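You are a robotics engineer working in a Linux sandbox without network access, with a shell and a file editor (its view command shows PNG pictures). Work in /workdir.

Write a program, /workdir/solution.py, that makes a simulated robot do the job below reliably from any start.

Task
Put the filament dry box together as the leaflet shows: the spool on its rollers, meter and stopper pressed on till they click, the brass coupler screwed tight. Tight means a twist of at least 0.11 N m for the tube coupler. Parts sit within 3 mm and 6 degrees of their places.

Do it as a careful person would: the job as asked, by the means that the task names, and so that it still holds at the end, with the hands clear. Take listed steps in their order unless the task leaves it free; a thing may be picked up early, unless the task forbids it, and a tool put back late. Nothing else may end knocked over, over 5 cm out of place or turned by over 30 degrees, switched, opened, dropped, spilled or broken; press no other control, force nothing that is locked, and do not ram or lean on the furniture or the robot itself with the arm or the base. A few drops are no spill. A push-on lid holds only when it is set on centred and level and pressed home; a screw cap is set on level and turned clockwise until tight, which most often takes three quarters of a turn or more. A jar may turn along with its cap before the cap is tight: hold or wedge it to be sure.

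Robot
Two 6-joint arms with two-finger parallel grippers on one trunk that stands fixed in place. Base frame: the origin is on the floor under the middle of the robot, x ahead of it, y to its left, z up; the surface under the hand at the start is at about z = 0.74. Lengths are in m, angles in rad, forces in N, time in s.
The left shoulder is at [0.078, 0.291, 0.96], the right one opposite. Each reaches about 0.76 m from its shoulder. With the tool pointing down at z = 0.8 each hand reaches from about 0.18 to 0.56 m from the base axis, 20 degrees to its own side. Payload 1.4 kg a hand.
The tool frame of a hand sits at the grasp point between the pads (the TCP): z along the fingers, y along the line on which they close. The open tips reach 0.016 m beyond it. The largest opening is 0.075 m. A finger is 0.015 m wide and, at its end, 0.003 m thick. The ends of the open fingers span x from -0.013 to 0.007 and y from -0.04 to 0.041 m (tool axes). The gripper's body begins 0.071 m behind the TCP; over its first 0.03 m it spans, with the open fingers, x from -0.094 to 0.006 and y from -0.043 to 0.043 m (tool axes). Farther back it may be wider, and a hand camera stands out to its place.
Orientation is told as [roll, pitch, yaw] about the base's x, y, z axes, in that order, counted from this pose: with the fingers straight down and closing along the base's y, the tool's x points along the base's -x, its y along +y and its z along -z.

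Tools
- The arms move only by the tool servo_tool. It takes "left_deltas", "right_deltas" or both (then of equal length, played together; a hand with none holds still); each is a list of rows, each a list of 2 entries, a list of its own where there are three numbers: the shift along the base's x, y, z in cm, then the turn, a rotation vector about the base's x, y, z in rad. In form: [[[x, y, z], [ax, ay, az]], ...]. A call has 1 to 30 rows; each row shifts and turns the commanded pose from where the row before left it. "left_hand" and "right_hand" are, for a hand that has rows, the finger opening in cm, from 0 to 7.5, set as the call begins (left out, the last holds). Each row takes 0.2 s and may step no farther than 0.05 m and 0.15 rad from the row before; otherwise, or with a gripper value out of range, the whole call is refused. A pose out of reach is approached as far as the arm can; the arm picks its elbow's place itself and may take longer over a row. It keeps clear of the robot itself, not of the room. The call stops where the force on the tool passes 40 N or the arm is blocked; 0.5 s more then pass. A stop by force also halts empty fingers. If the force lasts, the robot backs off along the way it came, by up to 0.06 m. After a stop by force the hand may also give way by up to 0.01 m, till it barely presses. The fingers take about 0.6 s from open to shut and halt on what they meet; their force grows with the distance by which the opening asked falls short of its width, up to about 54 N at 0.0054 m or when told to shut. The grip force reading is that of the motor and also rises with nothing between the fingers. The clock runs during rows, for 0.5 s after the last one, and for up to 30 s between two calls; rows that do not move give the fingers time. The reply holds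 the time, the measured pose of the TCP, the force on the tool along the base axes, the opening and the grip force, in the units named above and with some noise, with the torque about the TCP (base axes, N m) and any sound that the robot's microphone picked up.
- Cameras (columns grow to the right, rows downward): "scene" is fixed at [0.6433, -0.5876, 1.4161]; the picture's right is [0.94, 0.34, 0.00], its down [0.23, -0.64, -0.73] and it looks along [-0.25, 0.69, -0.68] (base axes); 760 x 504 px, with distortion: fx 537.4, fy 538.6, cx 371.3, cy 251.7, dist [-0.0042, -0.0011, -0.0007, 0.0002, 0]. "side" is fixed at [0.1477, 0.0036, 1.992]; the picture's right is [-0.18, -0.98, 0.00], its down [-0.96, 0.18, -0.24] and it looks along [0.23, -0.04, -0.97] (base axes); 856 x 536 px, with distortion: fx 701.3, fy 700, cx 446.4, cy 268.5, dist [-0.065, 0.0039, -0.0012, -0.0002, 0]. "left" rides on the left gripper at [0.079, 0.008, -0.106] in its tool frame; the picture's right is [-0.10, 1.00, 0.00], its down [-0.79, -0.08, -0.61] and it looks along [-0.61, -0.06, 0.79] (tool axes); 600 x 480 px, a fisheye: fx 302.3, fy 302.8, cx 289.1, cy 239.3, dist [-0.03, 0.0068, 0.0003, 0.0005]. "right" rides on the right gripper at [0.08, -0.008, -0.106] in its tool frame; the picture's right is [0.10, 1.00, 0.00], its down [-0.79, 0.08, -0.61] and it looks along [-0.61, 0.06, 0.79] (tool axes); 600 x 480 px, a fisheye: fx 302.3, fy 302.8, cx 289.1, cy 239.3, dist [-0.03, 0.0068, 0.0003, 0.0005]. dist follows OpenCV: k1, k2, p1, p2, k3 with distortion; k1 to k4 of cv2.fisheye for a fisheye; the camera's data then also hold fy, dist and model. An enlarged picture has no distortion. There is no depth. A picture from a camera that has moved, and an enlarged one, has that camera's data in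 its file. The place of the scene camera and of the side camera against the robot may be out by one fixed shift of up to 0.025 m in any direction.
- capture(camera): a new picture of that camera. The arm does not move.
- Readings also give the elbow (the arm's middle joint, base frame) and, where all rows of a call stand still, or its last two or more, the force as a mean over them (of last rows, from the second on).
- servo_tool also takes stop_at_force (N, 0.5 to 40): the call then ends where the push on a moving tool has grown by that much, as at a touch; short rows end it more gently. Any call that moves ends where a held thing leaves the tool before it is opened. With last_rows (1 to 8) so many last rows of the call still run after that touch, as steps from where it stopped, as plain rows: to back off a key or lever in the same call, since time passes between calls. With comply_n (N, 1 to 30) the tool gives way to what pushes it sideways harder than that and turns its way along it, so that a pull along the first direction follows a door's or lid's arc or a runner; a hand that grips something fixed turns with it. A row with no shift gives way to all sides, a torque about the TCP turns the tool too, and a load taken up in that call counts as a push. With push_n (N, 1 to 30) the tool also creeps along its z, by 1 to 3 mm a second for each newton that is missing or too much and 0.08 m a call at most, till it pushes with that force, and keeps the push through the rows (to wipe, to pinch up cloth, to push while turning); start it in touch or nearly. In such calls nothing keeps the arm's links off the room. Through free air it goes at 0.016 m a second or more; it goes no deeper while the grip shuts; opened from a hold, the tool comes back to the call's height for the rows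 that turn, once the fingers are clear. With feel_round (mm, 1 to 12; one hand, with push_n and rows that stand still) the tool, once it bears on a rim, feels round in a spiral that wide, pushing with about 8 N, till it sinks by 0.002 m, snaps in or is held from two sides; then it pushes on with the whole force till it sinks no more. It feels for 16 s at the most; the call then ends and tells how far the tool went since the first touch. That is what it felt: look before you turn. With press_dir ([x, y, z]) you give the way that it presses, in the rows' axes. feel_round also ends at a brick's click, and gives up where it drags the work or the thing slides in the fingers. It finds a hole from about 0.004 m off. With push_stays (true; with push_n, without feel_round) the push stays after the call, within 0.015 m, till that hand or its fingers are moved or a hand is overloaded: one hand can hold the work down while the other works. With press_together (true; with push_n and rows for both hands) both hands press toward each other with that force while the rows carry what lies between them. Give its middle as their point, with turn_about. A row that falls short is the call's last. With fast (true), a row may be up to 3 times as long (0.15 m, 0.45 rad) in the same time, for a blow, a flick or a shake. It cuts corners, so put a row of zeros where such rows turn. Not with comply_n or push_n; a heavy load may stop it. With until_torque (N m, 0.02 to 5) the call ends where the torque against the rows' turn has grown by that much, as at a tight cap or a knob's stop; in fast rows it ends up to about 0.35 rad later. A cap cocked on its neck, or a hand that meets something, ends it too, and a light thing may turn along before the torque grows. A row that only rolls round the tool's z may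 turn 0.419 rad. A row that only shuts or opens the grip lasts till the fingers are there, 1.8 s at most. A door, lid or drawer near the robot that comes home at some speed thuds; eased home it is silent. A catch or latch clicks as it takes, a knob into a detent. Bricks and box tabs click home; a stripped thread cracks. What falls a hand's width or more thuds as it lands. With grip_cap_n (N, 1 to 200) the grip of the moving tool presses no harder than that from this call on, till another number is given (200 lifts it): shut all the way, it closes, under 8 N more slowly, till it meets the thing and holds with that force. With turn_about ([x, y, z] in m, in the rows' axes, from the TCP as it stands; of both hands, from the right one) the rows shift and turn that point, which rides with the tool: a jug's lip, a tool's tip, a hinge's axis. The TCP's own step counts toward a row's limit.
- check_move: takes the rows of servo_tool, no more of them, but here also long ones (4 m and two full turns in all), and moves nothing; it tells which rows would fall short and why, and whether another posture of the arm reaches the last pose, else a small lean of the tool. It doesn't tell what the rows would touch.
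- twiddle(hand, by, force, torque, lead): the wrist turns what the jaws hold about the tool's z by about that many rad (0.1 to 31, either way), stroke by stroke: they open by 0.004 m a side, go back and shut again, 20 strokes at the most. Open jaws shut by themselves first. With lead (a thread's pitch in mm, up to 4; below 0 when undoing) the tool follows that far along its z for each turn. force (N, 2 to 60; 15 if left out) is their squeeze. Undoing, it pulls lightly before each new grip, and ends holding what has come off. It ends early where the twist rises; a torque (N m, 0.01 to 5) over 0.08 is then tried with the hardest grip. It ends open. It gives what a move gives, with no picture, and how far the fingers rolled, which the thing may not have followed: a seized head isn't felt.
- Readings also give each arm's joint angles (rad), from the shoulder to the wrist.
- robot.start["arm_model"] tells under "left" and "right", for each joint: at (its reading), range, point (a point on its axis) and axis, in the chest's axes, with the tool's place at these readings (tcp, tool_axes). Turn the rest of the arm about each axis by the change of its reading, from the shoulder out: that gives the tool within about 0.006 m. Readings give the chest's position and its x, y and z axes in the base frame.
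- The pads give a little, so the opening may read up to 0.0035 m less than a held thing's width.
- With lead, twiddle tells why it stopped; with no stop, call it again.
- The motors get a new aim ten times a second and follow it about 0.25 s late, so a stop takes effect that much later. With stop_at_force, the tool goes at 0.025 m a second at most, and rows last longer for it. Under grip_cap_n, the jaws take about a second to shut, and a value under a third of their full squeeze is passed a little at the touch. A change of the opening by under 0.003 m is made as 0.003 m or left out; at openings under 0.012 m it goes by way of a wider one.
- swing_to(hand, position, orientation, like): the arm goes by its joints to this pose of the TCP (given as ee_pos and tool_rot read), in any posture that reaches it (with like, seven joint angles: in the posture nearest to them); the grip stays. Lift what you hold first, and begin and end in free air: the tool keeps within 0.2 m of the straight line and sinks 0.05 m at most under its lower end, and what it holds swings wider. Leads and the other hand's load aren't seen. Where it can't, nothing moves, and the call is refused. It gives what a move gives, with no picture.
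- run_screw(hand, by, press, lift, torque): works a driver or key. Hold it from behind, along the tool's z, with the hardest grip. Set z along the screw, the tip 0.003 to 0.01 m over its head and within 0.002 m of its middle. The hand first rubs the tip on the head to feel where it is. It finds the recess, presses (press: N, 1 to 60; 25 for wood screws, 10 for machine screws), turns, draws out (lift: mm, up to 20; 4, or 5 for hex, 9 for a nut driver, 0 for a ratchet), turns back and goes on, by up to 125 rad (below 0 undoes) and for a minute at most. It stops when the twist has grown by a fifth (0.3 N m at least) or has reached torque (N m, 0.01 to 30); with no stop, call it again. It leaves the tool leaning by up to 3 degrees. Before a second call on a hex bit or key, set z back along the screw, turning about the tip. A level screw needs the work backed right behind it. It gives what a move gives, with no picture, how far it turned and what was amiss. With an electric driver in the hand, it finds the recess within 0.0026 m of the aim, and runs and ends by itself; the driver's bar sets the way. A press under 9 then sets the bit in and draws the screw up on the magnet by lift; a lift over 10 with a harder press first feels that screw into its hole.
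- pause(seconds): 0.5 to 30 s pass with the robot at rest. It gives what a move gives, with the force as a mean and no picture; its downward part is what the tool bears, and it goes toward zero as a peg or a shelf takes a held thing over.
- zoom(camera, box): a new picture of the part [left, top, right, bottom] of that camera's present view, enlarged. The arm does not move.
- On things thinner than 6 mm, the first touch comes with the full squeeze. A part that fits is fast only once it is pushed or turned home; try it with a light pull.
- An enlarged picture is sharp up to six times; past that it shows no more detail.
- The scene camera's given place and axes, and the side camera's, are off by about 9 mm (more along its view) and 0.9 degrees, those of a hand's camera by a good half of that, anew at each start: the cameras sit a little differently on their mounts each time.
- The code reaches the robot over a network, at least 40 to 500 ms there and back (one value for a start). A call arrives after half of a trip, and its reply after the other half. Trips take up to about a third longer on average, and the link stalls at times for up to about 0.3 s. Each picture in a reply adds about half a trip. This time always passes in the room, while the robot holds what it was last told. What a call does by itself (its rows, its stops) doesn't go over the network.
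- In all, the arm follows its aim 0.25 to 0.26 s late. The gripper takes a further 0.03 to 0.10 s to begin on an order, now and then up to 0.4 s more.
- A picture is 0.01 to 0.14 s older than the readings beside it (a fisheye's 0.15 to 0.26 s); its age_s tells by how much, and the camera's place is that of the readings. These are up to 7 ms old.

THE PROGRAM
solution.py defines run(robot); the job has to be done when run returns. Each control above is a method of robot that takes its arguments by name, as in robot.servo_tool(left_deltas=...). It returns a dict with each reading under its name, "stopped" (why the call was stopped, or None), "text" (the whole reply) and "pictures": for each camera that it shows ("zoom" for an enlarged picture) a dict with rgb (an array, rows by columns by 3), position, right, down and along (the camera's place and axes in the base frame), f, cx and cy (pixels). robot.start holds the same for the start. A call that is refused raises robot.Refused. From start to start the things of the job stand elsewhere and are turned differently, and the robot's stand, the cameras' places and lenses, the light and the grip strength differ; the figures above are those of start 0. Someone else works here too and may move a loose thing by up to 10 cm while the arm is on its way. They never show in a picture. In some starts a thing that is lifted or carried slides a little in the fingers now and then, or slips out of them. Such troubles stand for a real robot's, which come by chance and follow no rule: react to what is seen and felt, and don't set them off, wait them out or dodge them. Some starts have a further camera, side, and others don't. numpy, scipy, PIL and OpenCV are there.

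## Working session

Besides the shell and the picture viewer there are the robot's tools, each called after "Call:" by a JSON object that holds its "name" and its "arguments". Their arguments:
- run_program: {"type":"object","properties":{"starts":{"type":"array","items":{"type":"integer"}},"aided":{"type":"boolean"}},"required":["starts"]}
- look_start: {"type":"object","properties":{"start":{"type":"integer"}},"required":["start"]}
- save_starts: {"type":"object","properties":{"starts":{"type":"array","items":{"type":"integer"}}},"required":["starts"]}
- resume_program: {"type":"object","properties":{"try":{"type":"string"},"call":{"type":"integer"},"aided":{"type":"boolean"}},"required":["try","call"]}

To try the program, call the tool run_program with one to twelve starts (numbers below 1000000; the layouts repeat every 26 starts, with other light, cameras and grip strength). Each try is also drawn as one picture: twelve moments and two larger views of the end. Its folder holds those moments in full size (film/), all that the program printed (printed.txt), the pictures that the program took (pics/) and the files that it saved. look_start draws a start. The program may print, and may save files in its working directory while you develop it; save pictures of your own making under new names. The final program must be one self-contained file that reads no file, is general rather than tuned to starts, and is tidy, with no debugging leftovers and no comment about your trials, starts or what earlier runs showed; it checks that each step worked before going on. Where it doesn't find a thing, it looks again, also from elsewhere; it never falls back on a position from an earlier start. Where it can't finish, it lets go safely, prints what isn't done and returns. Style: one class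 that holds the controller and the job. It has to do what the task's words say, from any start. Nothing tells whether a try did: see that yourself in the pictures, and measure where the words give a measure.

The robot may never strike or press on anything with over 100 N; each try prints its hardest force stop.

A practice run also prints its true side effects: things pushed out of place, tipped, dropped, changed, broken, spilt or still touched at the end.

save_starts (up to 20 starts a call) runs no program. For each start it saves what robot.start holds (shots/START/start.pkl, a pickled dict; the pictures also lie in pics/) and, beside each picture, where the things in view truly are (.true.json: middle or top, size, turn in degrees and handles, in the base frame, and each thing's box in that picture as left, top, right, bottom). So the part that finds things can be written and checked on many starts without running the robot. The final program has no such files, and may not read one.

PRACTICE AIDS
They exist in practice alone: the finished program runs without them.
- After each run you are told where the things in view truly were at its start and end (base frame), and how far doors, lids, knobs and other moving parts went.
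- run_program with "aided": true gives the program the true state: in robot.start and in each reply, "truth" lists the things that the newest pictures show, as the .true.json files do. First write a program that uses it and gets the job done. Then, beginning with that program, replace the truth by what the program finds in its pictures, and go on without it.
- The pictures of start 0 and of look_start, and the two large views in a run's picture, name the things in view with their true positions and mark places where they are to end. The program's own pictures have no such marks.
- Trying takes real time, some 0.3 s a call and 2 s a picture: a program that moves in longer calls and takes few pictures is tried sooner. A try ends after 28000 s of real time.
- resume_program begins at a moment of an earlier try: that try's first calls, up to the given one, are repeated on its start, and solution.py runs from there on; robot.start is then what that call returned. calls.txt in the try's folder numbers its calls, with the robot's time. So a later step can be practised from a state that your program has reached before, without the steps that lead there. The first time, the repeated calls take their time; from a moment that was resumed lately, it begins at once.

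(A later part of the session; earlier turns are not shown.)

```bash
cd /workdir; cat src/e_kinds.py src/f_search.py
```

```text
# ---------------------------------------------------------------- what is known of each kind of thing

def upright_box(x, y, z):
    """A box from three (low, high) pairs in mm."""
    limits = np.array([x, y, z]) * MM
    return box(shift(limits.mean(1)), np.diff(limits)[:, 0] / 2)


def upright_drum(radius, z, centre=(0, 0)):
    return drum(shift(np.array([*centre, np.mean(z)]) * MM), radius * MM, (z[1] - z[0]) / 2 * MM)


def attitudes(tilts, yaws, axis=Y):
    """Ways to lie: each a tilt with the yaws that it may have, all in degrees."""
    return [(spin(axis * tilt * DEG), yaws) for tilt in tilts]


def filling(solid):
    """Balls (x, y, z, radius) that fill a box or drum."""
    radius = np.clip(solid.half.min() / 2, min(solid.half.min(), 5 * MM), 20 * MM)
    inner = solid.half - radius
    points = block(*(np.linspace(-half, half, int(np.ceil(half / radius / 0.9)) + 1) for half in inner))
    if solid.round:
        points[:, :2] *= np.minimum(1, inner[0] / np.maximum(length(points[:, :2]), 1e-9))[:, None]
    return np.c_[carry(solid.frame, points), np.full(len(points), radius)]


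def kind(name, paints, voxel, rests, solids):
    """paints: the colours it is searched by; voxel: the search's grain in mm; rests: how it may lie;
    solids: the room it takes up."""
    balls = np.concatenate([filling(solid) for solid in solids])
    return Record(name=name, shape=SHAPES[name], paints=paints, voxel=voxel * MM, rests=rests, solids=solids, balls=balls,
                  core=np.random.default_rng(0).choice(balls[:, :3], 30), size=length(SHAPES[name].high - SHAPES[name].low))


HALF_TURN, FULL_TURN, FLAT = range(0, 180, 15), range(0, 360, 15), attitudes([0], [0])
KINDS = {k.name: k for k in (
    kind("base", ["teal"], 10, attitudes([0], range(0, 180, 9)),
         [upright_box((-102, 102), (-48, 48), (0, 7)), upright_box((-95, 95), (31, 40), (0, 29)),
          upright_box((-95, 95), (-40, -31), (0, 29)), upright_box((62, 94), (-31, 31), (0, 24)),
          upright_box((-94, -62), (-31, 31), (0, 24))]),
    kind("hood", ["teal"], 10, attitudes([0], range(0, 360, 9)),
         [upright_box((-99, 99), (-44, 44), (0, 143)), upright_box((-22, 22), (-7, 7), (140, 167)),
          upright_drum(24.3, (140, 149.3), (-62, 0)), upright_drum(5, (140, 151), (46, -22)),
          upright_drum(5, (140, 151), (76, 16))]),
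    kind("leaflet", ["paper"], 10, attitudes([0], range(-40, 41, 4)),
         [box(pose(turn(Y * LEAFLET_SLANT), (0.078, 0, 0.127)), (0.005, 0.21, 0.15)), upright_box((60, 230), (-210, 210), (0, 100))]),
    kind("basket", ["paper"], 10, attitudes([0], range(0, 180, 9)),
         [upright_box((-149, 149), (-119, 119), (0, 63)), upright_box((-115, 115), (-80, 80), (0, 100))]),
    kind("board", ["lit grey", "pale"], 10, attitudes([0], range(0, 360, 3)),
         [upright_box((-285, 285), (-150, 150), (0, 6)), upright_box((147, 243), (-110, -42), (0, 8.5)),
          upright_box((147, 243), (-110, -101), (0, 18)), upright_box((147, 243), (-51, -42), (0, 18)),
          upright_box((156, 244), (50, 110), (0, 12)), upright_box((156, 172), (50, 110), (0, 21)),
          upright_box((228, 244), (50, 110), (0, 21)), upright_box((-600, -310), (-150, 150), (0, 48))]),
    kind("spool", ["purple", "lit card"], 7, attitudes([90], HALF_TURN) + attitudes([70, 52, 35], FULL_TURN) + FLAT,
         [upright_drum(60, (-22, 22))]),
    kind("cartridge", ["lit grey", "lit granule"], 4,
         attitudes([0, 90], HALF_TURN) + attitudes([30, 62], FULL_TURN) + attitudes([90], HALF_TURN, X),
         [upright_box((-11, 11), (-25, 25), (-29, 29))]),
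    kind("roller", ["lit white"], 4, attitudes([90], HALF_TURN) + FLAT,
         [upright_drum(8, (-36.5, 36.5)), upright_drum(10.5, (24, 29.6)), upright_drum(10.5, (-29.6, -24))]),
    kind("meter", ["black", "lit display"], 4, attitudes([0], range(0, 180, 20)), [upright_drum(20.5, (-8, 8))]),
    kind("stopper", ["red"], 4, FLAT + attitudes([90], range(0, 360, 30)), [upright_drum(8.5, (-7.7, 7.7))]),
    kind("coupler", ["lit brass", "blue"], 4, FLAT + attitudes([100], range(0, 360, 30)),
         [upright_drum(11, (-9, 2.3)), upright_drum(7, (0, 9))]),
)}

PAD = np.array([1, 0, 10.5]) * MM        # where the pads bear on a small thing, in the tool frame


def grips(*families):
    """Tool poses in a part's frame. Each family is (point between the pads in mm, closing axis, the fingers'
    direction, pitches about the closing axis in degrees, width in mm, cost)."""
    tools, widths, costs = [], [], []
    for point, closing, fingers, pitches, width, cost in families:
        upright = pose(np.c_[np.cross(closing, fingers), closing, fingers], np.array(point) * MM)
        tools += [upright @ spin(Y * pitch * DEG) @ shift(-PAD) for pitch in pitches]
        widths += [width * MM] * len(pitches)
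        costs += [cost] * len(pitches)
    return Record(tools=np.array(tools), widths=np.array(widths), costs=np.array(costs, float))


def pinches(level, closing, pitches, width):
    """Families of grips from above whose fingertips reach down to a level of the part, in mm."""
    return [((0, 0, level + 5.5 * np.cos(pitch * DEG) + 5 * abs(np.sin(pitch * DEG))), closing, -Z, [pitch], width, 0) for pitch in pitches]


def handling(name, squeeze, weight, rim, looks, turns, stands, grips):
    """squeeze and weight in N; rim: the height over its seat at which a part that is off centre lands, and looks: those
    at which it is lined up, in mm; turns: its symmetries; stands: the attitudes in which it may be put aside."""
    vars(KINDS[name]).update(squeeze=squeeze, weight=weight, rim=rim * MM, looks=np.array(looks) * MM, turns=np.array(turns),
                             stands=stands, grips=grips)


def yawed(step, span=180, attitude=np.eye(4)):
    return [each @ attitude for each in spins(Z, np.arange(0, span, step) * DEG)]


ON_SIDE, ROUND = spin(Y * np.pi / 2), yawed(10, 360)
ROUND_BOTH_WAYS = ROUND + yawed(10, 360, spin(X * np.pi))
SLIGHT, STEEP = range(-40, 41, 10), range(-70, 71, 10)
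handling("roller", 20, 0.2, 17.5, (36, 24), ROUND_BOTH_WAYS, yawed(45, 180, ON_SIDE),
         grips(*[((1, 0, z), Y, -X, STEEP, 16, abs(z) / 40) for z in (-10, 0, 10)]))
handling("cartridge", 20, 0.4, 16.5, (35, 23), [np.eye(4)] + [spin(axis * np.pi) for axis in (X, Y, Z)],
         yawed(45) + yawed(45, 180, ON_SIDE),
         grips(*[((0, 0, z), X, -Z, STEEP, 22, cost) for z, cost in ((12, 0), (19, 0.3))],
               *[((0, 0, z), Y, -Z, STEEP, 50, cost) for z, cost in ((12, 0.15), (19, 0.45))]))
handling("spool", 30, 3.0, 4.5, (40, 26, 11), ROUND_BOTH_WAYS, yawed(45, 180, ON_SIDE),
         grips(*[((r, 0, 0), Z, -X, range(-45, 46, 15), 44, cost) for r, cost in ((33, 0), (45, 0.5))]))
handling("hood", 30, 2.5, 21.5, (146, 136, 75, 40, 28), [np.eye(4)], yawed(45, 360),
         grips(*[((0, 0, 153), axis * s, -Z, range(-50, 51, 5), width, cost)
                 for axis, width, cost in ((X, 44, 0), (Y, 14, 1)) for s in (-1, 1)]))
handling("meter", 25, 0.2, 6.3, (25, 13), [np.eye(4)], yawed(120, 360),
         grips(*[family for each in ROUND for family in pinches(1.8, each[:3, 0], SLIGHT, 41)]))
handling("stopper", 25, 0.05, 8.2, (27, 15), ROUND, [np.eye(4)] + yawed(90, 360, ON_SIDE), grips(*pinches(-2.7, Y, STEEP, 17)))
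handling("coupler", 20, 0.2, 8, (27, 15), ROUND, [np.eye(4)], grips(*pinches(-4.5, Y, STEEP, 21.6)))


def seats(*places, attitude=np.eye(4)):
    return [shift(np.array(place) * MM) @ attitude for place in places]


# Where each kind of part belongs: the thing that carries it, and its poses in that thing's frame.
SEATS = {
    "roller": ("base", seats((-36, 0, 22), (36, 0, 22), attitude=spin(X * np.pi / 2))),
    "cartridge": ("base", seats((-78, 0, 36.5), (78, 0, 36.5))),
    "spool": ("base", seats((0, 0, 79), attitude=spin(X * np.pi / 2))),
    "hood": ("base", seats((0, 0, 7.5)) + seats((0, 0, 7.5), attitude=spin(Z * np.pi))),
    "stopper": ("hood", seats((46, -22, 150))),
    "meter": ("hood", seats((-62, 0, 151))),
    "coupler": ("hood", seats((76, 16, 152))),
}

PRESSED = ("stopper", "meter")
FASTENED = (*PRESSED, "coupler")
PRESSING = (8, 14, 20, 25, 30, 34)        # N
TWIST = 0.16                              # N m, a safe margin over tight
PITCH, MOST_TURNS = 1 * MM, 5             # of the coupler's thread
NUDGE = 2.5 * DEG                         # its turn in one row

FURNITURE = [upright_box((-1000, 2000), (-2000, 2000), (0, 740)),       # the table
             upright_box((-100, 185), (-420, 420), (790, 880)),         # the robot's stand, its mast and the arms' feet
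             upright_drum(45, (850, 1600), (-30, 0)), upright_drum(65, (850, 1050), (60, 300)),
             upright_drum(65, (850, 1050), (60, -300))]
UNSEEN = [upright_box((150, 1000), (-1000, 1000), (700, 920)), upright_box((590, 1000), (-1000, 1000), (700, 1020))]
WORK_AREA = np.array([[0.16, -0.72], [0.76, 0.46]])


# ---------------------------------------------------------------- searching by colour

WOOD_COLOURED = ("lit granule", "lit card")
LARGE = 0.35        # things of this size lie flat on the table


def spots_in(area, spacing):
    return block(*(np.arange(low, high, spacing) for low, high in area.T), (BOARD + 0.014,))


def open_sight(view):
    """Which pixels of a view are covered neither by the hand nor by the rim of the lens."""
    if "open" not in view.cache:
        height, width = view.rgb.shape[:2]
        grid = np.stack(np.meshgrid(np.arange(3, width, 6), np.arange(3, height, 6)), -1)
        rays = sight_lines(view.lens, grid.reshape(-1, 2))
        free = (rays[:, 2] > np.cos(58 * DEG)) & ~hidden(view.pose[:3, 3], carry(view.pose, rays), view.blockers)
        free = cv2.erode(free.reshape(grid.shape[:2]).astype(np.uint8), np.ones((3, 3)))
        view.cache["open"] = cv2.resize(free, (width, height), interpolation=cv2.INTER_NEAREST).astype(np.float32)
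    return view.cache["open"]


def depth_map(view, others):
    """Distance from the camera to the (shape, pose) pairs, for each pixel of a view."""
    height, width = view.rgb.shape[:2]
    grid = np.stack(np.meshgrid(np.arange(2, width, 4), np.arange(2, height, 4)), -1)
    depths = first_hits(view.pose[:3, 3], sight_lines(view.lens, grid.reshape(-1, 2)) @ view.pose[:3, :3].T, others)
    depths = np.minimum(depths, 9).reshape(grid.shape[:2]).astype(np.float32)
    return cv2.resize(cv2.erode(depths, np.ones((2, 2))), (width, height), interpolation=cv2.INTER_NEAREST)


def colour_volumes(views, paints, axes):
    """For each paint and each voxel of a grid, the share of the views in which the voxel shows that paint."""
    points = np.stack(np.meshgrid(*axes, indexing="ij"), -1).reshape(len(axes[0]), -1, 3).astype(np.float32)
    votes = np.zeros((*points.shape[:2], len(paints)), np.float32)
    weights = np.full((*points.shape[:2], 1), 5, np.float32)
    for view in views:
        local = carry(inverse(view.pose).astype(np.float32), points)
        tones = np.log(blurred(view, 1.0) + 4) - view.tone
        layers = [likeness(tones, PAINT_NAMES.index(paint)) for paint in paints] + [open_sight(view) * view.cache.get("depth", 9)]
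        layers = cv2.remap(np.dstack(layers).astype(np.float32), project(view.lens, local).astype(np.float32), None, cv2.INTER_NEAREST)
        distances = length(local)[..., None]
        weight = (distances < layers[..., -1:]) * (local[..., 2:] > 0.02) / (0.04 + distances ** 2)
        votes += weight * layers[..., :-1]
        weights += weight
    return np.ascontiguousarray((votes / weights).reshape(*map(len, axes), -1).transpose(3, 2, 0, 1))


@functools.lru_cache
def templates(name, rest):
    """For each paint of a resting thing, points about it with the share of the views from above that show them so."""
    kind, tilt = KINDS[name], KINDS[name].rests[rest][0]
    corners = carry(tilt, kind.shape.corners)
    low, high = corners.min(0), corners.max(0)
    points = np.random.default_rng(0).uniform(low - kind.voxel * (X + Y) * 2.5, high + kind.voxel * (2.5 - Z), (6000, 3))
    seen = []
    for k in range(14):
        eye = (low + high) / 2 + turn(Z * k * 2.4) @ turn(Y * 0.23 * np.sqrt(k)) @ Z * 0.4
        local = carry(inverse(tilt), np.r_[[eye], points])
        seen.append(cast(kind.shape, local[0], unit(local[1:] - local[0]))[1])
    seen, result = np.array(seen), []
    for paint in kind.paints:
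        shares = np.mean(seen == PAINT_NAMES.index(paint.split()[-1]), 0, np.float32)
        unlike = (shares < 0.3 * shares.max()) & (np.mean(seen < 0, 0) < (0.35 if paint in WOOD_COLOURED else 2))
        chosen = np.r_[np.flatnonzero(shares >= 0.65 * shares.max())[:50], np.flatnonzero(unlike)[:80]]
        result.append((points[chosen] - Z * low[2], shares[chosen]))
    return shift(-Z * low[2]) @ tilt, result


def concordance(volume, cells, shares, size):
    """For each place of a template in a volume, how well the two agree: 1 if fully, 0 if not at all."""
    total, squares, products = np.zeros((3, *size), np.float32)
    for (i, j, k), share in zip(cells, shares - shares.mean()):
        window = volume[k, i:i + size[0], j:j + size[1]]
        total += window
        squares += window * window
        products += share * window
    return 2 * products / (squares - 2 * shares.mean() * total + shares @ shares + 1e-3)


def search(kind, views, area, levels):
    """Likely poses of a kind of thing that rests at one of the levels, the best first."""
    rests = [templates(kind.name, rest) for rest in range(len(kind.rests))]
    every = np.concatenate([points for _, paints in rests for points, _ in paints])
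    pad = int(length(every[:, :2]).max() / kind.voxel) + 1
    axes = [np.arange(low - pad * kind.voxel, high + pad * kind.voxel, kind.voxel) for low, high in area.T]
    axes.append(np.arange(min(levels), max(levels) + every[:, 2].max() + kind.voxel, kind.voxel))
    volumes = colour_volumes(views, kind.paints, axes)
    size, found = np.array(volumes.shape[2:]) - 2 * pad, []
    for number, ((_, yaws), (rest, paints)) in enumerate(zip(kind.rests, rests)):
        for yaw, level in itertools.product(yaws, levels):
            frame, scores = standing(Z * level, yaw * DEG), -0.12 * (number > 0) - 0.05 * (level > levels[0])
            for volume, (points, shares) in zip(volumes, paints):
                cells = np.round((carry(frame, points) - Z * axes[2][0]) / kind.voxel).astype(int) + [pad, pad, 0]
                scores = scores + concordance(volume, cells, shares, size) / len(paints)
            peaks = np.argwhere((scores == cv2.dilate(scores, np.ones((7, 7)))) & (scores > 0.15))
            found += [Record(score=scores[i, j], pose=shift([axes[0][i + pad], axes[1][j + pad], 0]) @ frame @ rest)
                      for i, j in peaks]
    return sorted(found, key=lambda guess: -guess.score)


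def distinct(guesses, apart, turned=np.pi):
    """The guesses without those that lie as near to a better one as the given distance and angle."""
    kept = []
    for guess in guesses[:1500]:
        if not any(length(guess.pose[:3, 3] - other.pose[:3, 3]) < apart
                   and np.trace(guess.pose[:3, :3].T @ other.pose[:3, :3]) >= 1 + 2 * np.cos(turned) - 1e-6 for other in kept):
            kept.append(guess)
            if len(kept) == 30:
                break
    return kept


def best_views(views, points, others, count):
    """The views that show most of some points, from nearby and from different sides."""
    usable = []
    for view in views:
        eye, shown = view.pose[:3, 3], points[in_picture(view, points, 8)]
        share = np.sum(~hidden(eye, shown, [*view.blockers, *others])) / len(points)
        if share > 0.2:
            usable.append(Record(view=view, direction=unit(eye - points.mean(0)), merit=share / length(eye - points.mean(0))))
    chosen = []
    while usable and len(chosen) < count:
        best = usable.pop(int(np.argmax([each.merit for each in usable])))
        chosen.append(best.view)
        for each in usable:
            each.merit *= min(1, 0.5 + length(each.direction - best.direction))
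    return chosen


def candidates(kind, views, area, levels, things, tries=16):
    """Poses of a kind of thing whose colours and edges the views show where no known thing is, the best first."""
    others = [(thing.kind.shape, thing.pose) for thing in things]
    solids = [solid for thing in things for solid in placed(thing.kind.solids, thing.pose)]
    for view in views:
        view.cache["depth"] = depth_map(view, others)
    guesses = search(kind, views, area, levels)[:1500]
    if guesses:
        cores = carry_each(np.array([guess.pose for guess in guesses]), kind.core)
        guesses = list(itertools.compress(guesses, clearance(cores, np.zeros(cores.shape[1]), solids) > -0.008))
    grain, found = kind.voxel / MM, []
    spread = np.array([2 * kind.voxel] * 3 + [0.12] * 3)
    if kind.size > LARGE:
        spread[2:5] = 0.001, 0.002, 0.002
    for guess in distinct(guesses, 4 * kind.voxel, 28 * DEG)[:tries]:
        if guess.score > 0.55 * guesses[0].score:
            chosen = best_views(views, carry(guess.pose, kind.core), others, 4)
            result = fit(kind.shape, guess.pose, chosen, spread,
                         (2.5 * grain, 1.6 * grain, grain, 3, 2.5), 160, others=others)
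            result.score = result.support + 0.5 * guess.score
            found.append(result)
    return sorted(found, key=lambda result: -result.score)
```

```bash
cd /workdir; cat src/g_control.py
```

```text
# ---------------------------------------------------------------- the robot and its job

OPEN = 0.075
STRIDE = np.array([0.07, 0.07, 0.08, 0.1, 0.1, 0.13])      # joint travel in one row
PADDING = 0.015                                            # clearance kept on the way
STANDOFF = 0.045                                           # from here the fingers come straight in on a part
SPARE = 0.02                                               # the fingers open this much wider than a part
STROKE = 11                                                # steps of ten degrees in one turn of the wrist
DETOUR = 2.0                                               # cost of putting a part down on its way
LIKELY = 0.55                                              # least score of a thing that is searched for
SURE, CLEAR = 0.22, 0.45                                   # shares of edges found: the least that counts, a good one
GLIMPSE = 0.08                                             # a view with less of a thing's edges can't tell that it is gone
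HOVER = 0.003                                              # a part is last lined up this far over the rim of its seat


class Trouble(Exception):
    """A step that can't be done as things stand."""


class Bump(Trouble):
    """A touch where none was expected."""


class NoWay(Trouble):
    """A place that an arm can't get to."""


def rides_on(thing, carrier):
    return thing.carrier is not None and (thing.carrier is carrier or rides_on(thing.carrier, carrier))


class DryBoxJob:
    def __init__(self, robot):
        self.robot = robot
        self.random = np.random.default_rng(0)
        self.heard = ""
        self.arms = [self.new_arm(name, side) for name, side in (("left", 1), ("right", -1))]
        self.things, self.lost, self.board = {}, [], None
        self.unseen = UNSEEN
        self.sightings, self.views = [], []
        self.read(robot.start)

    # ------------------------------------------------------------ moving

    def new_arm(self, name, side):
        start = self.robot.start
        points, picture = start["arm_model"][name]["point"], start["pictures"][name]
        foot = shift(np.add(start["chest position"], [*points[0][:2], points[1][2]]))
        tool = self.reported_tool(start, name)
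        mount = inverse(tool) @ lens_pose(picture)
        return Record(name=name, side=side, foot=foot, errors=np.zeros(len(ERROR_SPREAD)), held=None,
                      command=solve_joints(inverse(foot) @ tool), play=FRICTION_LAG.copy(), droop=np.zeros(6),
                      sense=np.zeros(6), load=0.0, engaged=False,
                      lens={key: picture[key] for key in ("f", "fy", "cx", "cy", "dist", "model")},
                      size=np.array(picture["rgb"].shape[1::-1]), reported_mount=mount, mount=mount, tones=[])

    @staticmethod
    def reported_tool(reply, name):
        rotation = Rotation.from_euler("xyz", reply[name + "_tool_rot"]).as_matrix() @ np.diag([-1, 1, -1])
        return pose(rotation, reply[name + "_ee_pos"])

    @staticmethod
    def note_tool(arm, tool):
        arm.reading = solve_joints(inverse(arm.foot) @ tool)
        arm.joints = arm.reading - BACKLASH * np.tanh((arm.command - arm.reading) / 0.003)
        if arm.held is not None:
            arm.held.pose = true_tool(arm) @ arm.grasp

    def read(self, reply):
        self.reply = reply
        self.heard += reply.get("text", "")
        for arm in self.arms:
            self.note_tool(arm, self.reported_tool(reply, arm.name))
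            arm.opening = reply[arm.name + "_opening"]
            arm.force = np.array(reply.get(arm.name + "_mean force", reply[arm.name + "_ft_force"]))
            arm.torque = np.array(reply[arm.name + "_wrist_torque"])

    def send(self, arm, commands, **options):
        """Play joint commands as rows of the servo; returns whether a stop that the options ask for ended them."""
        rows, last = [], link_frames(arm.command)[-1]
        for command, tool in zip(commands, link_frames(np.array(commands))[-1]):
            step, last = between(last, tool), tool
            parts = int(max(length(step[:3]) / 0.048, length(step[3:]) / 0.145)) + 1
            rows += [(command, [list(step[:3] * 100 / parts), list(step[3:] / parts)])] * parts
        for k in range(0, len(rows), 30):
            reply = self.robot.servo_tool(**{arm.name + "_deltas": [row for _, row in rows[k:k + 30]]}, **options)
            arm.command = rows[k:k + 30][-1][0]
            self.read(reply)
            stopped = reply["stopped"] or ("out of reach" if "out of reach" in reply["text"] else "")
            if "pose is now the measured one" in stopped:
                arm.command, arm.sense = arm.reading, np.zeros(6)
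            elif stopped:
                self.regain(arm)
            if arm.held is not None and arm.opening < arm.width - 4 * MM:
                thing, arm.held, arm.load = arm.held, None, 0.0
                raise self.missing(thing, "slipped out of the fingers")
            if "torque" in stopped and "until_torque" in options:
                return True
            if stopped:
                raise Bump(f"the {arm.name} arm was stopped ({stopped})")
        return False

    def missing(self, thing, how="is not where it was"):
        """Note that a thing has to be looked for; returns the trouble to raise."""
        self.lost.append(thing)
        return Trouble(f"the {thing.name} {how}")

    def regain(self, arm):
        """After a stop the servo's aim is unknown: set it anew to where the arm stands."""
        arm.command, arm.sense = arm.reading, np.zeros(6)
        try:
            self.read(self.robot.swing_to(hand=arm.name, position=self.reply[arm.name + "_ee_pos"],
                                          orientation=self.reply[arm.name + "_tool_rot"],
                                          like=self.reply[arm.name + "_joint angles"]))
        except self.robot.Refused:
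            pass

    @staticmethod
    def give(arm, joints, point, force):
        """How far the joints' aim has to lead them for the tool to exert a force at a point of its frame."""
        return tool_slopes(arm, joints, carry(true_tool(arm, joints), point))[:3].T @ force / STIFFNESS

    def slack(self, arm, joints):
        """The lead of the joints' aim at which they bear the load and their friction is idle."""
        if arm.held is None:
            return arm.droop
        return arm.droop + self.give(arm, joints, carry(arm.grasp, arm.held.kind.shape.centre), Z * arm.load)

    def drive(self, arm, path, fine=False, free=True, **options):
        """Take the links along a path of joint angles, leading each joint by its friction lag.

        On a fine move a joint that keeps its direction keeps its lag. In free air the lag that is left at the end
        refines what is known of the friction and the load.
        """
        path = np.array(path)
        moving = np.abs(path - arm.joints).max(0) > (1e-4 if fine else 0.002)
        commands, before, lag, earlier = [arm.command], arm.joints, arm.command - arm.joints, arm.sense
        for joints in path:
            arm.sense = np.where(moving & (np.abs(joints - before) > 1e-5), np.sign(joints - before), arm.sense)
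            lead = np.where(fine & (arm.sense == earlier), lag, self.slack(arm, joints) + arm.sense * arm.play)
            commands.append(np.where(moving, joints + lead, commands[-1]))
            before = joints
        stopped = self.send(arm, commands[1:] + commands[-1:] * 2, **options)
        astray = between(true_tool(arm), true_tool(arm, before))
        if free and (length(astray[:3]) > 0.016 or length(astray[3:]) > 0.09):
            self.relax(arm)
            raise Bump(f"the {arm.name} hand met something")
        if free and not fine:
            short = np.clip(before - arm.joints, -0.02, 0.02) * moving
            arm.droop = arm.droop + 0.5 * short
            arm.play = arm.play + 0.1 * short * arm.sense
        return stopped

    def glide(self, arm, goal, pace=0.012, **options):
        """Take the tool to a pose along a straight line, by so many metres a row."""
        start = true_tool(arm)
        step = between(start, goal)
        count = int(max(length(step[:3]), length(step[3:]) * 0.2) / pace) + 1
        path = joints_for(arm, np.array([nudged(start, step * k / count) for k in range(count + 1)]))
        if joint_room(path[1:]).min() < 0.005:
            raise NoWay(f"the {arm.name} arm doesn't reach there")
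        self.drive(arm, path[1:] - path[0] + arm.joints, **options)

    def settle(self, arm, goal, point=PAD, within=(0.7 * MM, 2 * MM, 0.03), tries=6, fall=Z):
        """Bring a point of the tool to its place at a goal, within a level, a vertical and an angular tolerance.

        The level error is what would be left at the goal's height, going there along fall. Every joint that moves
        adds scatter, the more if it turns back, so only those move that are worth it.
        """
        weigh = np.eye(6)
        weigh[:2, 2] = -fall[:2] / fall[2]
        weigh /= np.repeat(within, [2, 1, 3])[:, None]
        for _ in range(tries):
            tool = true_tool(arm)
            error = weigh @ np.r_[carry(goal, point) - carry(tool, point), between(tool, goal)[3:]]
            slopes = weigh @ tool_slopes(arm, arm.joints, carry(tool, point))
            options = []
            for chosen in itertools.product((0, 1), repeat=6):
                used = slopes * chosen
                step = np.linalg.solve(used.T @ used + np.eye(6) * 400, used.T @ error)
                scatter = np.where(step * arm.sense > 0, 0.0012, 0.0028) * length(used.T)
                options.append((length(np.r_[error - used @ step, scatter]), step))
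            step = min(options, key=lambda option: option[0])[1]
            if length(error) < 1 or not step.any():
                break
            self.drive(arm, [arm.joints + step], fine=True)

    def relax(self, arm):
        """Take the strain out of an arm that touches something."""
        arm.sense = np.zeros(6)
        self.send(arm, [arm.joints + self.slack(arm, arm.joints)] * 2)

    def grip(self, arm, opening, **options):
        self.send(arm, [arm.command], **{arm.name + "_hand": min(opening, OPEN) * 100}, **options)

    def obstacles(self, *excepted):
        solids = FURNITURE + self.unseen + (placed(self.board.kind.solids, self.board.pose) if self.board else [])
        for thing in self.things.values():
            if all(thing is not other for other in [*excepted, *self.lost, *(arm.held for arm in self.arms)]):
                solids = solids + placed(thing.kind.solids, thing.pose)
        return solids

    def balls_of(self, arm, opening=None):
        """The hand and what it holds, as balls in the tool frame."""
        balls = hand_balls(arm.opening if opening is None else opening)
        if arm.held is None:
            return balls
        load = arm.held.kind.balls
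        return np.r_[balls, np.c_[carry(arm.grasp, load[:, :3]), load[:, 3]]]

    def route(self, arm, goal, balls):
        """Joint waypoints of a short clear way to a goal."""
        solids, start = self.obstacles(), arm.joints
        ends = arm_clearance(arm, np.array([start, goal]), balls, solids)

        def clear(origins, targets):
            path = origins[:, None] + (targets - origins)[:, None] * np.linspace(0, 1, 15)[1:, None]
            gone = [np.abs(path - end).max(-1) for end in (start, goal)]
            needed = np.minimum(PADDING, np.minimum(ends[0] + 0.06 * gone[0], ends[1] + 0.06 * gone[1]) - MM)
            return (arm_clearance(arm, path.reshape(-1, 6), balls, solids).reshape(needed.shape) >= needed).all(1)

        def passable(way):
            marks = np.concatenate([way[:1]] + [strides(a, b, 0.5) for a, b in zip(way, way[1:])])
            return clear(marks[:-1], marks[1:]).all()

        if passable([start, goal]):
            return [goal]
        raised = [self.raised_from(arm, end, balls, solids, clear) for end in (start, goal)]
        ways = [[start, a, goal] for a in np.concatenate(raised)] + [[start, a, b, goal] for a in raised[0] for b in raised[1]]
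        ways.sort(key=lambda way: (np.abs(np.diff(way, axis=0)) / STRIDE).max(1).sum() + len(way))
        for way in ways[:40] + ways[40::len(ways) // 120 + 1]:
            if passable(way):
                return way[1:]
        raise NoWay(f"no clear way for the {arm.name} arm")

    def raised_from(self, arm, end, balls, solids, clear):
        """Postures above a posture that can be reached from it in one clear move."""
        tool = true_tool(arm, end)
        heights = self.random.uniform(0.01, max(0.05, 1.12 - tool[2, 3]), 300)
        steps = self.random.normal(size=(300, 6)) * heights[:, None] * [0.35, 0.35, 0, 1, 1, 1] + heights[:, None] * np.r_[Z, 0, 0, 0]
        joints = joints_for(arm, np.array([nudged(tool, step) for step in steps]))
        joints = joints[joint_room(joints) > 0.06][:80]
        joints = joints[arm_clearance(arm, joints, balls, solids) > PADDING][:30]
        return joints[clear(np.tile(end, (len(joints), 1)), joints)] if len(joints) else joints

    def travel(self, arm, goal, opening=None):
        """Go to a posture by a clear way, easing in and out of each leg."""
        way = [arm.joints] + self.route(arm, goal, self.balls_of(arm, max(arm.opening, opening or 0)))
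        path = []
        for start, end in zip(way, way[1:]):
            count = int(1.3 * (np.abs(end - start) / STRIDE).max()) + 2
            shares = np.arange(1, count + 1) / count
            path += list(start + (end - start) * (shares - 0.6 * np.sin(2 * np.pi * shares) / (2 * np.pi))[:, None])
        self.drive(arm, path, **({} if opening is None else {arm.name + "_hand": opening * 100}))

    def park(self, arm):
        tool = standing([0.25, 0.5 * arm.side, 0.985], arm.side * 45 * DEG) @ spin(Y * np.pi)
        goal = joints_for(arm, tool)
        if np.abs(goal - arm.joints).max() > 0.15:
            self.travel(arm, goal)

    def choose(self, arm):
        """Make room for one arm to work."""
        self.park(self.arms[arm is self.arms[0]])

    # ------------------------------------------------------------ looking

    def picture(self, arm, box=None):
        """A view from a hand's camera, whole or enlarged."""
        reply = self.robot.capture(camera=arm.name) if box is None else self.robot.zoom(camera=arm.name, box=box)
        picture = reply["pictures"][arm.name if box is None else "zoom"]
        self.note_tool(arm, lens_pose(picture) @ inverse(arm.reported_mount))
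        tone = wood_tone(picture["rgb"]) if box is None or not arm.tones else None
        if tone is not None and self.board is None:
            arm.tones.append(tone)
        lens = arm.lens if box is None else {key: picture[key] for key in ("f", "cx", "cy")}
        return self.posed(Record(rgb=picture["rgb"], lens=lens, arm=arm, joints=arm.joints, opening=arm.opening))

    @staticmethod
    def posed(view):
        """The view with its camera's pose and colour balance as they are known by now."""
        tool = true_tool(view.arm, view.joints)
        view.pose, view.cache = tool @ view.arm.mount, {}
        view.blockers = [(fingers_shape(round(view.opening, 3)), tool), (PALM, tool)]
        view.tone = np.median(view.arm.tones or [np.full(3, 5.1)], 0).astype(np.float32)
        return view

    def look_at(self, arm, point, radius):
        """An enlarged view of the ball around a point."""
        local = carry(inverse(true_tool(arm) @ arm.mount), point)
        half = np.clip(arm.lens["f"] * np.arcsin(min(1, radius / length(local))), 50, 200)
        middle = np.clip(project(arm.lens, local), half, arm.size - half)
        return self.picture(arm, [int(value) for value in np.r_[middle - half, middle + half]])

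    def sight_fingers(self, arm, views):
        """Find how the camera really sits on the hand from pictures of the open fingers."""
        for view in views:
            view.pose, view.blockers = arm.reported_mount, [(PALM, np.eye(4))]
        found = fit(fingers_shape(OPEN), np.eye(4), views, [0.006] * 6, (14, 10, 6, 4, 2, 1, 0.7))
        arm.mount = inverse(found.pose) @ arm.reported_mount
        return found.support
```

```bash
cd /workdir; cat src/h_survey.py
```

```text
    def others(self, thing):
        """The shapes and poses of all things but one."""
        return [(other.kind.shape, other.pose) for other in self.things.values() if other is not thing]

    def shift_to(self, thing, frame):
        """Note a new pose of a thing, and so of the parts that sit on it."""
        for rider in self.things.values():
            if rider.carrier is thing:
                self.shift_to(rider, frame @ inverse(thing.pose) @ rider.pose)
        thing.pose = frame

    def close_up(self, arm, thing, margin=0.012):
        model = thing.kind.shape
        return self.look_at(arm, carry(thing.pose, model.centre), 0.42 * length(model.high - model.low) + margin)

    def refit(self, thing, view, spread=(0.003, 0.04)):
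        """Refine a thing's pose from one view; returns False if the view shows that it is not there.

        Where it fits poorly, poses round about are tried as well.
        """
        attempt = functools.partial(fit, thing.kind.shape, views=[view], count=int(400 + 5000 * thing.kind.size), others=self.others(thing))
        found = attempt(thing.pose, spread=np.repeat(spread, 3), reaches=(6, 4, 2, 1, 0.7))
        tilt = min(0.1, 0.006 / thing.kind.size)
        for bearing in np.arange(8) * 135 * DEG:
            if found.support < CLEAR and found.seen > GLIMPSE:
                guess = nudged(thing.pose, np.r_[turn(Z * bearing) @ X * 0.008, 0, 0, 0] + self.random.normal(size=6) * np.repeat([0.002, tilt], 3))
                other = attempt(guess, spread=np.repeat([0.005, tilt], 3), reaches=(9, 6, 4, 2, 1, 0.7))
                if other.support > 1.25 * found.support + 0.03 and other.seen > GLIMPSE:
                    found = other
        if found.support >= SURE:
            self.shift_to(thing, found.pose)
        return found.support >= SURE or found.seen <= GLIMPSE

    # ------------------------------------------------------------ finding things

    def viewpoints(self, arm, points, distances, count=2500):
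        """Random free postures in which the hand's camera looks down at one of the points, with the camera's poses."""
        draw = self.random.uniform
        targets = points[self.random.integers(len(points), size=count)]
        bearing = np.arctan2(targets[:, 1] - arm.foot[1, 3], targets[:, 0] - arm.foot[0, 3])
        tools = (spins(Z, bearing) @ spins(Y, draw(-0.8, 0.3, count)) @ spins(X, draw(-0.4, 0.4, count))
                 @ spins(Z, draw(-1.9, 1.9, count)) @ spin(Y * np.pi))
        rays = sight_lines(arm.lens, draw((0.3, 0.15), (0.7, 0.4), (count, 2)) * arm.size) * draw(*distances, (count, 1))
        tools[:, :3, 3] = targets - (tools[:, :3, :3] @ carry(arm.mount, rays)[..., None])[..., 0]
        joints = joints_for(arm, tools)
        good = (joint_room(joints) > 0.07) & (tools[:, 2, 3] > 0.83)
        good[good] = arm_clearance(arm, joints[good], self.balls_of(arm, OPEN), self.obstacles()) > PADDING
        return joints[good], tools[good] @ arm.mount

    def sight_quality(self, arm, cameras, points):
        """For each camera pose, how well it shows each point: 0 if hidden, 1 from straight above at 0.3 m."""
        pixels = np.clip(project(arm.lens, carry_each(np.linalg.inv(cameras), points)), 0, arm.size - 1).astype(int)
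        solids = [solid for solid in self.obstacles() if all(solid is not space for space in self.unseen)]
        offsets = cameras[:, None, :3, 3] - points
        steep = unit(offsets)[..., 2]
        return (arm.sight[pixels[..., 1], pixels[..., 0]] * in_sight(cameras[:, None, :3, 3], points, solids)
                * (steep > 0.6) * steep * 0.3 / length(offsets))

    def vantage(self, arm, spots, wanted, distances, bonus=None):
        """Go where the hand's camera best shows the wanted spots; returns how much each is wanted after that."""
        joints, cameras = self.viewpoints(arm, spots[wanted > 0.3 * np.median(wanted)], distances)
        quality = self.sight_quality(arm, cameras, spots)
        gain = quality @ wanted
        gain = gain / max(gain.max(initial=0), 1e-9) - 0.1 * np.abs(joints - arm.joints).max(1)
        for best in np.argsort(-gain - (bonus(joints, cameras) if bonus else 0))[:5]:
            with contextlib.suppress(NoWay):
                self.travel(arm, joints[best], OPEN)
                return wanted * (1 - 0.6 * np.minimum(quality[best], 1))
        raise NoWay(f"no place for the {arm.name} hand to look from")

    def survey(self):
        """Look over the table with both hands, learn the arms' errors from the base, and find every thing."""
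        spots, wanted = spots_in(np.array([[0.19, -0.55], [0.7, 0.41]]), 0.05), 1.0
        for arm in self.arms[::-1]:
            self.choose(arm)
            arm.sight = cv2.erode(open_sight(self.picture(arm)), np.ones((25, 25)), borderValue=0)
            own_side, own_fingers = np.where(spots[:, 1] * arm.side > -0.17, 1, 0.05), []
            for step in range(12):
                known = [s.joints for s in self.sightings if s.arm is arm]
                if len(known) >= 6 and step >= 7:
                    break
                bonus = functools.partial(self.new_look_at_base, arm, known) if len(known) < 6 else None
                wanted = self.vantage(arm, spots, wanted * own_side, (0.33, 0.47), bonus) / own_side
                if step < 2:
                    own_fingers.append(self.picture(arm, [190, 160, 390, 360]))
                    self.sight_fingers(arm, own_fingers)
                self.views.append(self.picture(arm))
                self.sight_base(self.views[-1])
            self.park(arm)
            self.views = [self.posed(view) for view in self.views]
            self.identify("hood")
        if "base" not in self.things:
            raise Trouble("the base was not found")
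        for name in ("leaflet", "spool", "basket", "meter", "stopper", "coupler", "roller 1", "roller 2", "cartridge 1", "cartridge 2", "board"):
            self.identify(name)
        self.board, self.unseen = self.things.pop("board"), []

    def new_look_at_base(self, arm, known, joints, cameras):
        """What it is worth to see the base from postures unlike the known ones."""
        base = self.things.get("base")
        outline = carry(base.pose if base else standing([0.46, -0.04, BOARD]), block((-0.1, 0.1), (-0.05, 0.05), (0.031,)))
        novelty = np.min([length((joints - q) * [2, 1, 1, 1, 2, 0.6]) for q in known] + [np.full(len(joints), 1.5)], 0)
        return self.sight_quality(arm, cameras, outline).all(1) * (0.3 + 0.5 * novelty)

    def identify(self, name):
        """Take the best candidate in the survey's views for a thing."""
        kind = KINDS[name.split()[0]]
        self.things.pop(name, None)
        found = candidates(kind, self.views, WORK_AREA, [TABLE + 0.003 * (kind.size < LARGE)], self.things.values())
        if found:
            self.things[name] = Record(name=name, kind=kind, pose=found[0].pose, carrier=None, fast=False)
            self.orient(self.things[name], self.views)

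    def orient(self, thing, views):
        """Tell which way round the meter lies: its display is blank in the lower left corner."""
        if thing.kind.name == "meter":
            corner, lighter = block(np.linspace(-11, -4, 8), np.linspace(-6, -2.5, 4), (8,)) * MM, 0
            for view in best_views(views, carry(thing.pose, thing.kind.core), self.others(thing), 3):
                pixels = project(view.lens, carry(inverse(view.pose) @ thing.pose, [corner, corner * [-1, -1, 1]]))
                blank, written = cv2.remap(blurred(view, 0.7), pixels.astype(np.float32), None, cv2.INTER_LINEAR).mean((1, 2))
                lighter += blank - written
            thing.pose = thing.pose @ spin(Z * np.pi * (lighter < 0))

    def find(self, thing):
        """Look for a thing that isn't where it was: round that place first, then all over the table."""
        kind, place, views = thing.kind, thing.pose[:3, 3], []
        rest = [other for other in self.things.values() if other is not thing and not rides_on(other, thing)]
        for radius, count in ((0.14, 4), (0.24, 4), (1, 10)):
            area = np.clip([place[:2] - radius, place[:2] + radius], *WORK_AREA)
            spots = spots_in(area, min(radius / 4, 0.05))
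            wanted = 1 / (0.5 + length(spots - place) / radius)
            self.unseen = [upright_box(*area.T / MM, (700, (BOARD + min(kind.size, 0.175)) / MM))]
            tops = [carry(other.pose, other.kind.shape.corners)[:, 2].max() for other in rest
                    if other.kind.name != "leaflet" and length(other.pose[:2, 3] - place[:2]) < radius + other.kind.size / 2]
            for arm in sorted(self.arms, key=lambda arm: -arm.side * place[1])[:1 if radius < 0.2 else 2]:
                self.choose(arm)
                for _ in range(count if radius < 0.2 else count // 2):
                    wanted = self.vantage(arm, spots, wanted, (0.22, 0.33) if radius < 0.2 else (0.3, 0.45))
                    views.append(self.picture(arm))
            for top in (0, max(tops, default=0)):
                levels = np.arange(TABLE + 0.003, max(top + 0.005, BOARD), 2.5 * kind.voxel)
                found = candidates(kind, views, area, levels, rest)
                if found and found[0].score > (LIKELY if radius < 1 else 0.7 * LIKELY):
                    self.shift_to(thing, found[0].pose)
                    self.orient(thing, views)
                    self.unseen, thing.carrier = [], None
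                    return
        raise Trouble(f"the {thing.name} was not found")

    def sight_base(self, view):
        """Use a view of the base, where it shows well, to refine the calibration."""
        base, arm = self.things.get("base"), view.arm
        guesses = [base.pose] if base else []
        if not any(s.arm is arm for s in self.sightings):
            guesses += [g.pose for g in distinct(search(KINDS["base"], [view], WORK_AREA, [BOARD]), 0.04, 0.3)[:3]]
        fits = [fit(SHAPES["base"], guess, [view], [0.03] * 3 + [0.1] * 3, (25, 15, 8, 4, 2, 1, 1)) for guess in guesses]
        found = max(fits, key=lambda f: f.support, default=None)
        if found is None or found.support < 0.42 or found.seen < 0.2:
            return found
        if base is None:
            base = self.things["base"] = Record(name="base", kind=KINDS["base"], pose=found.pose, carrier=None, fast=False)
        if found.pose[:3, 0] @ base.pose[:3, 0] < 0:
            found.pose = found.pose @ spin(Z * np.pi)
        self.sightings.append(Record(arm=arm, joints=view.joints, from_tool=arm.mount @ inverse(view.pose) @ found.pose))
        errors, base.pose = calibrate(self.arms, self.sightings, base.pose)
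        for each, values in zip(self.arms, errors):
            each.errors = values
        return found
```

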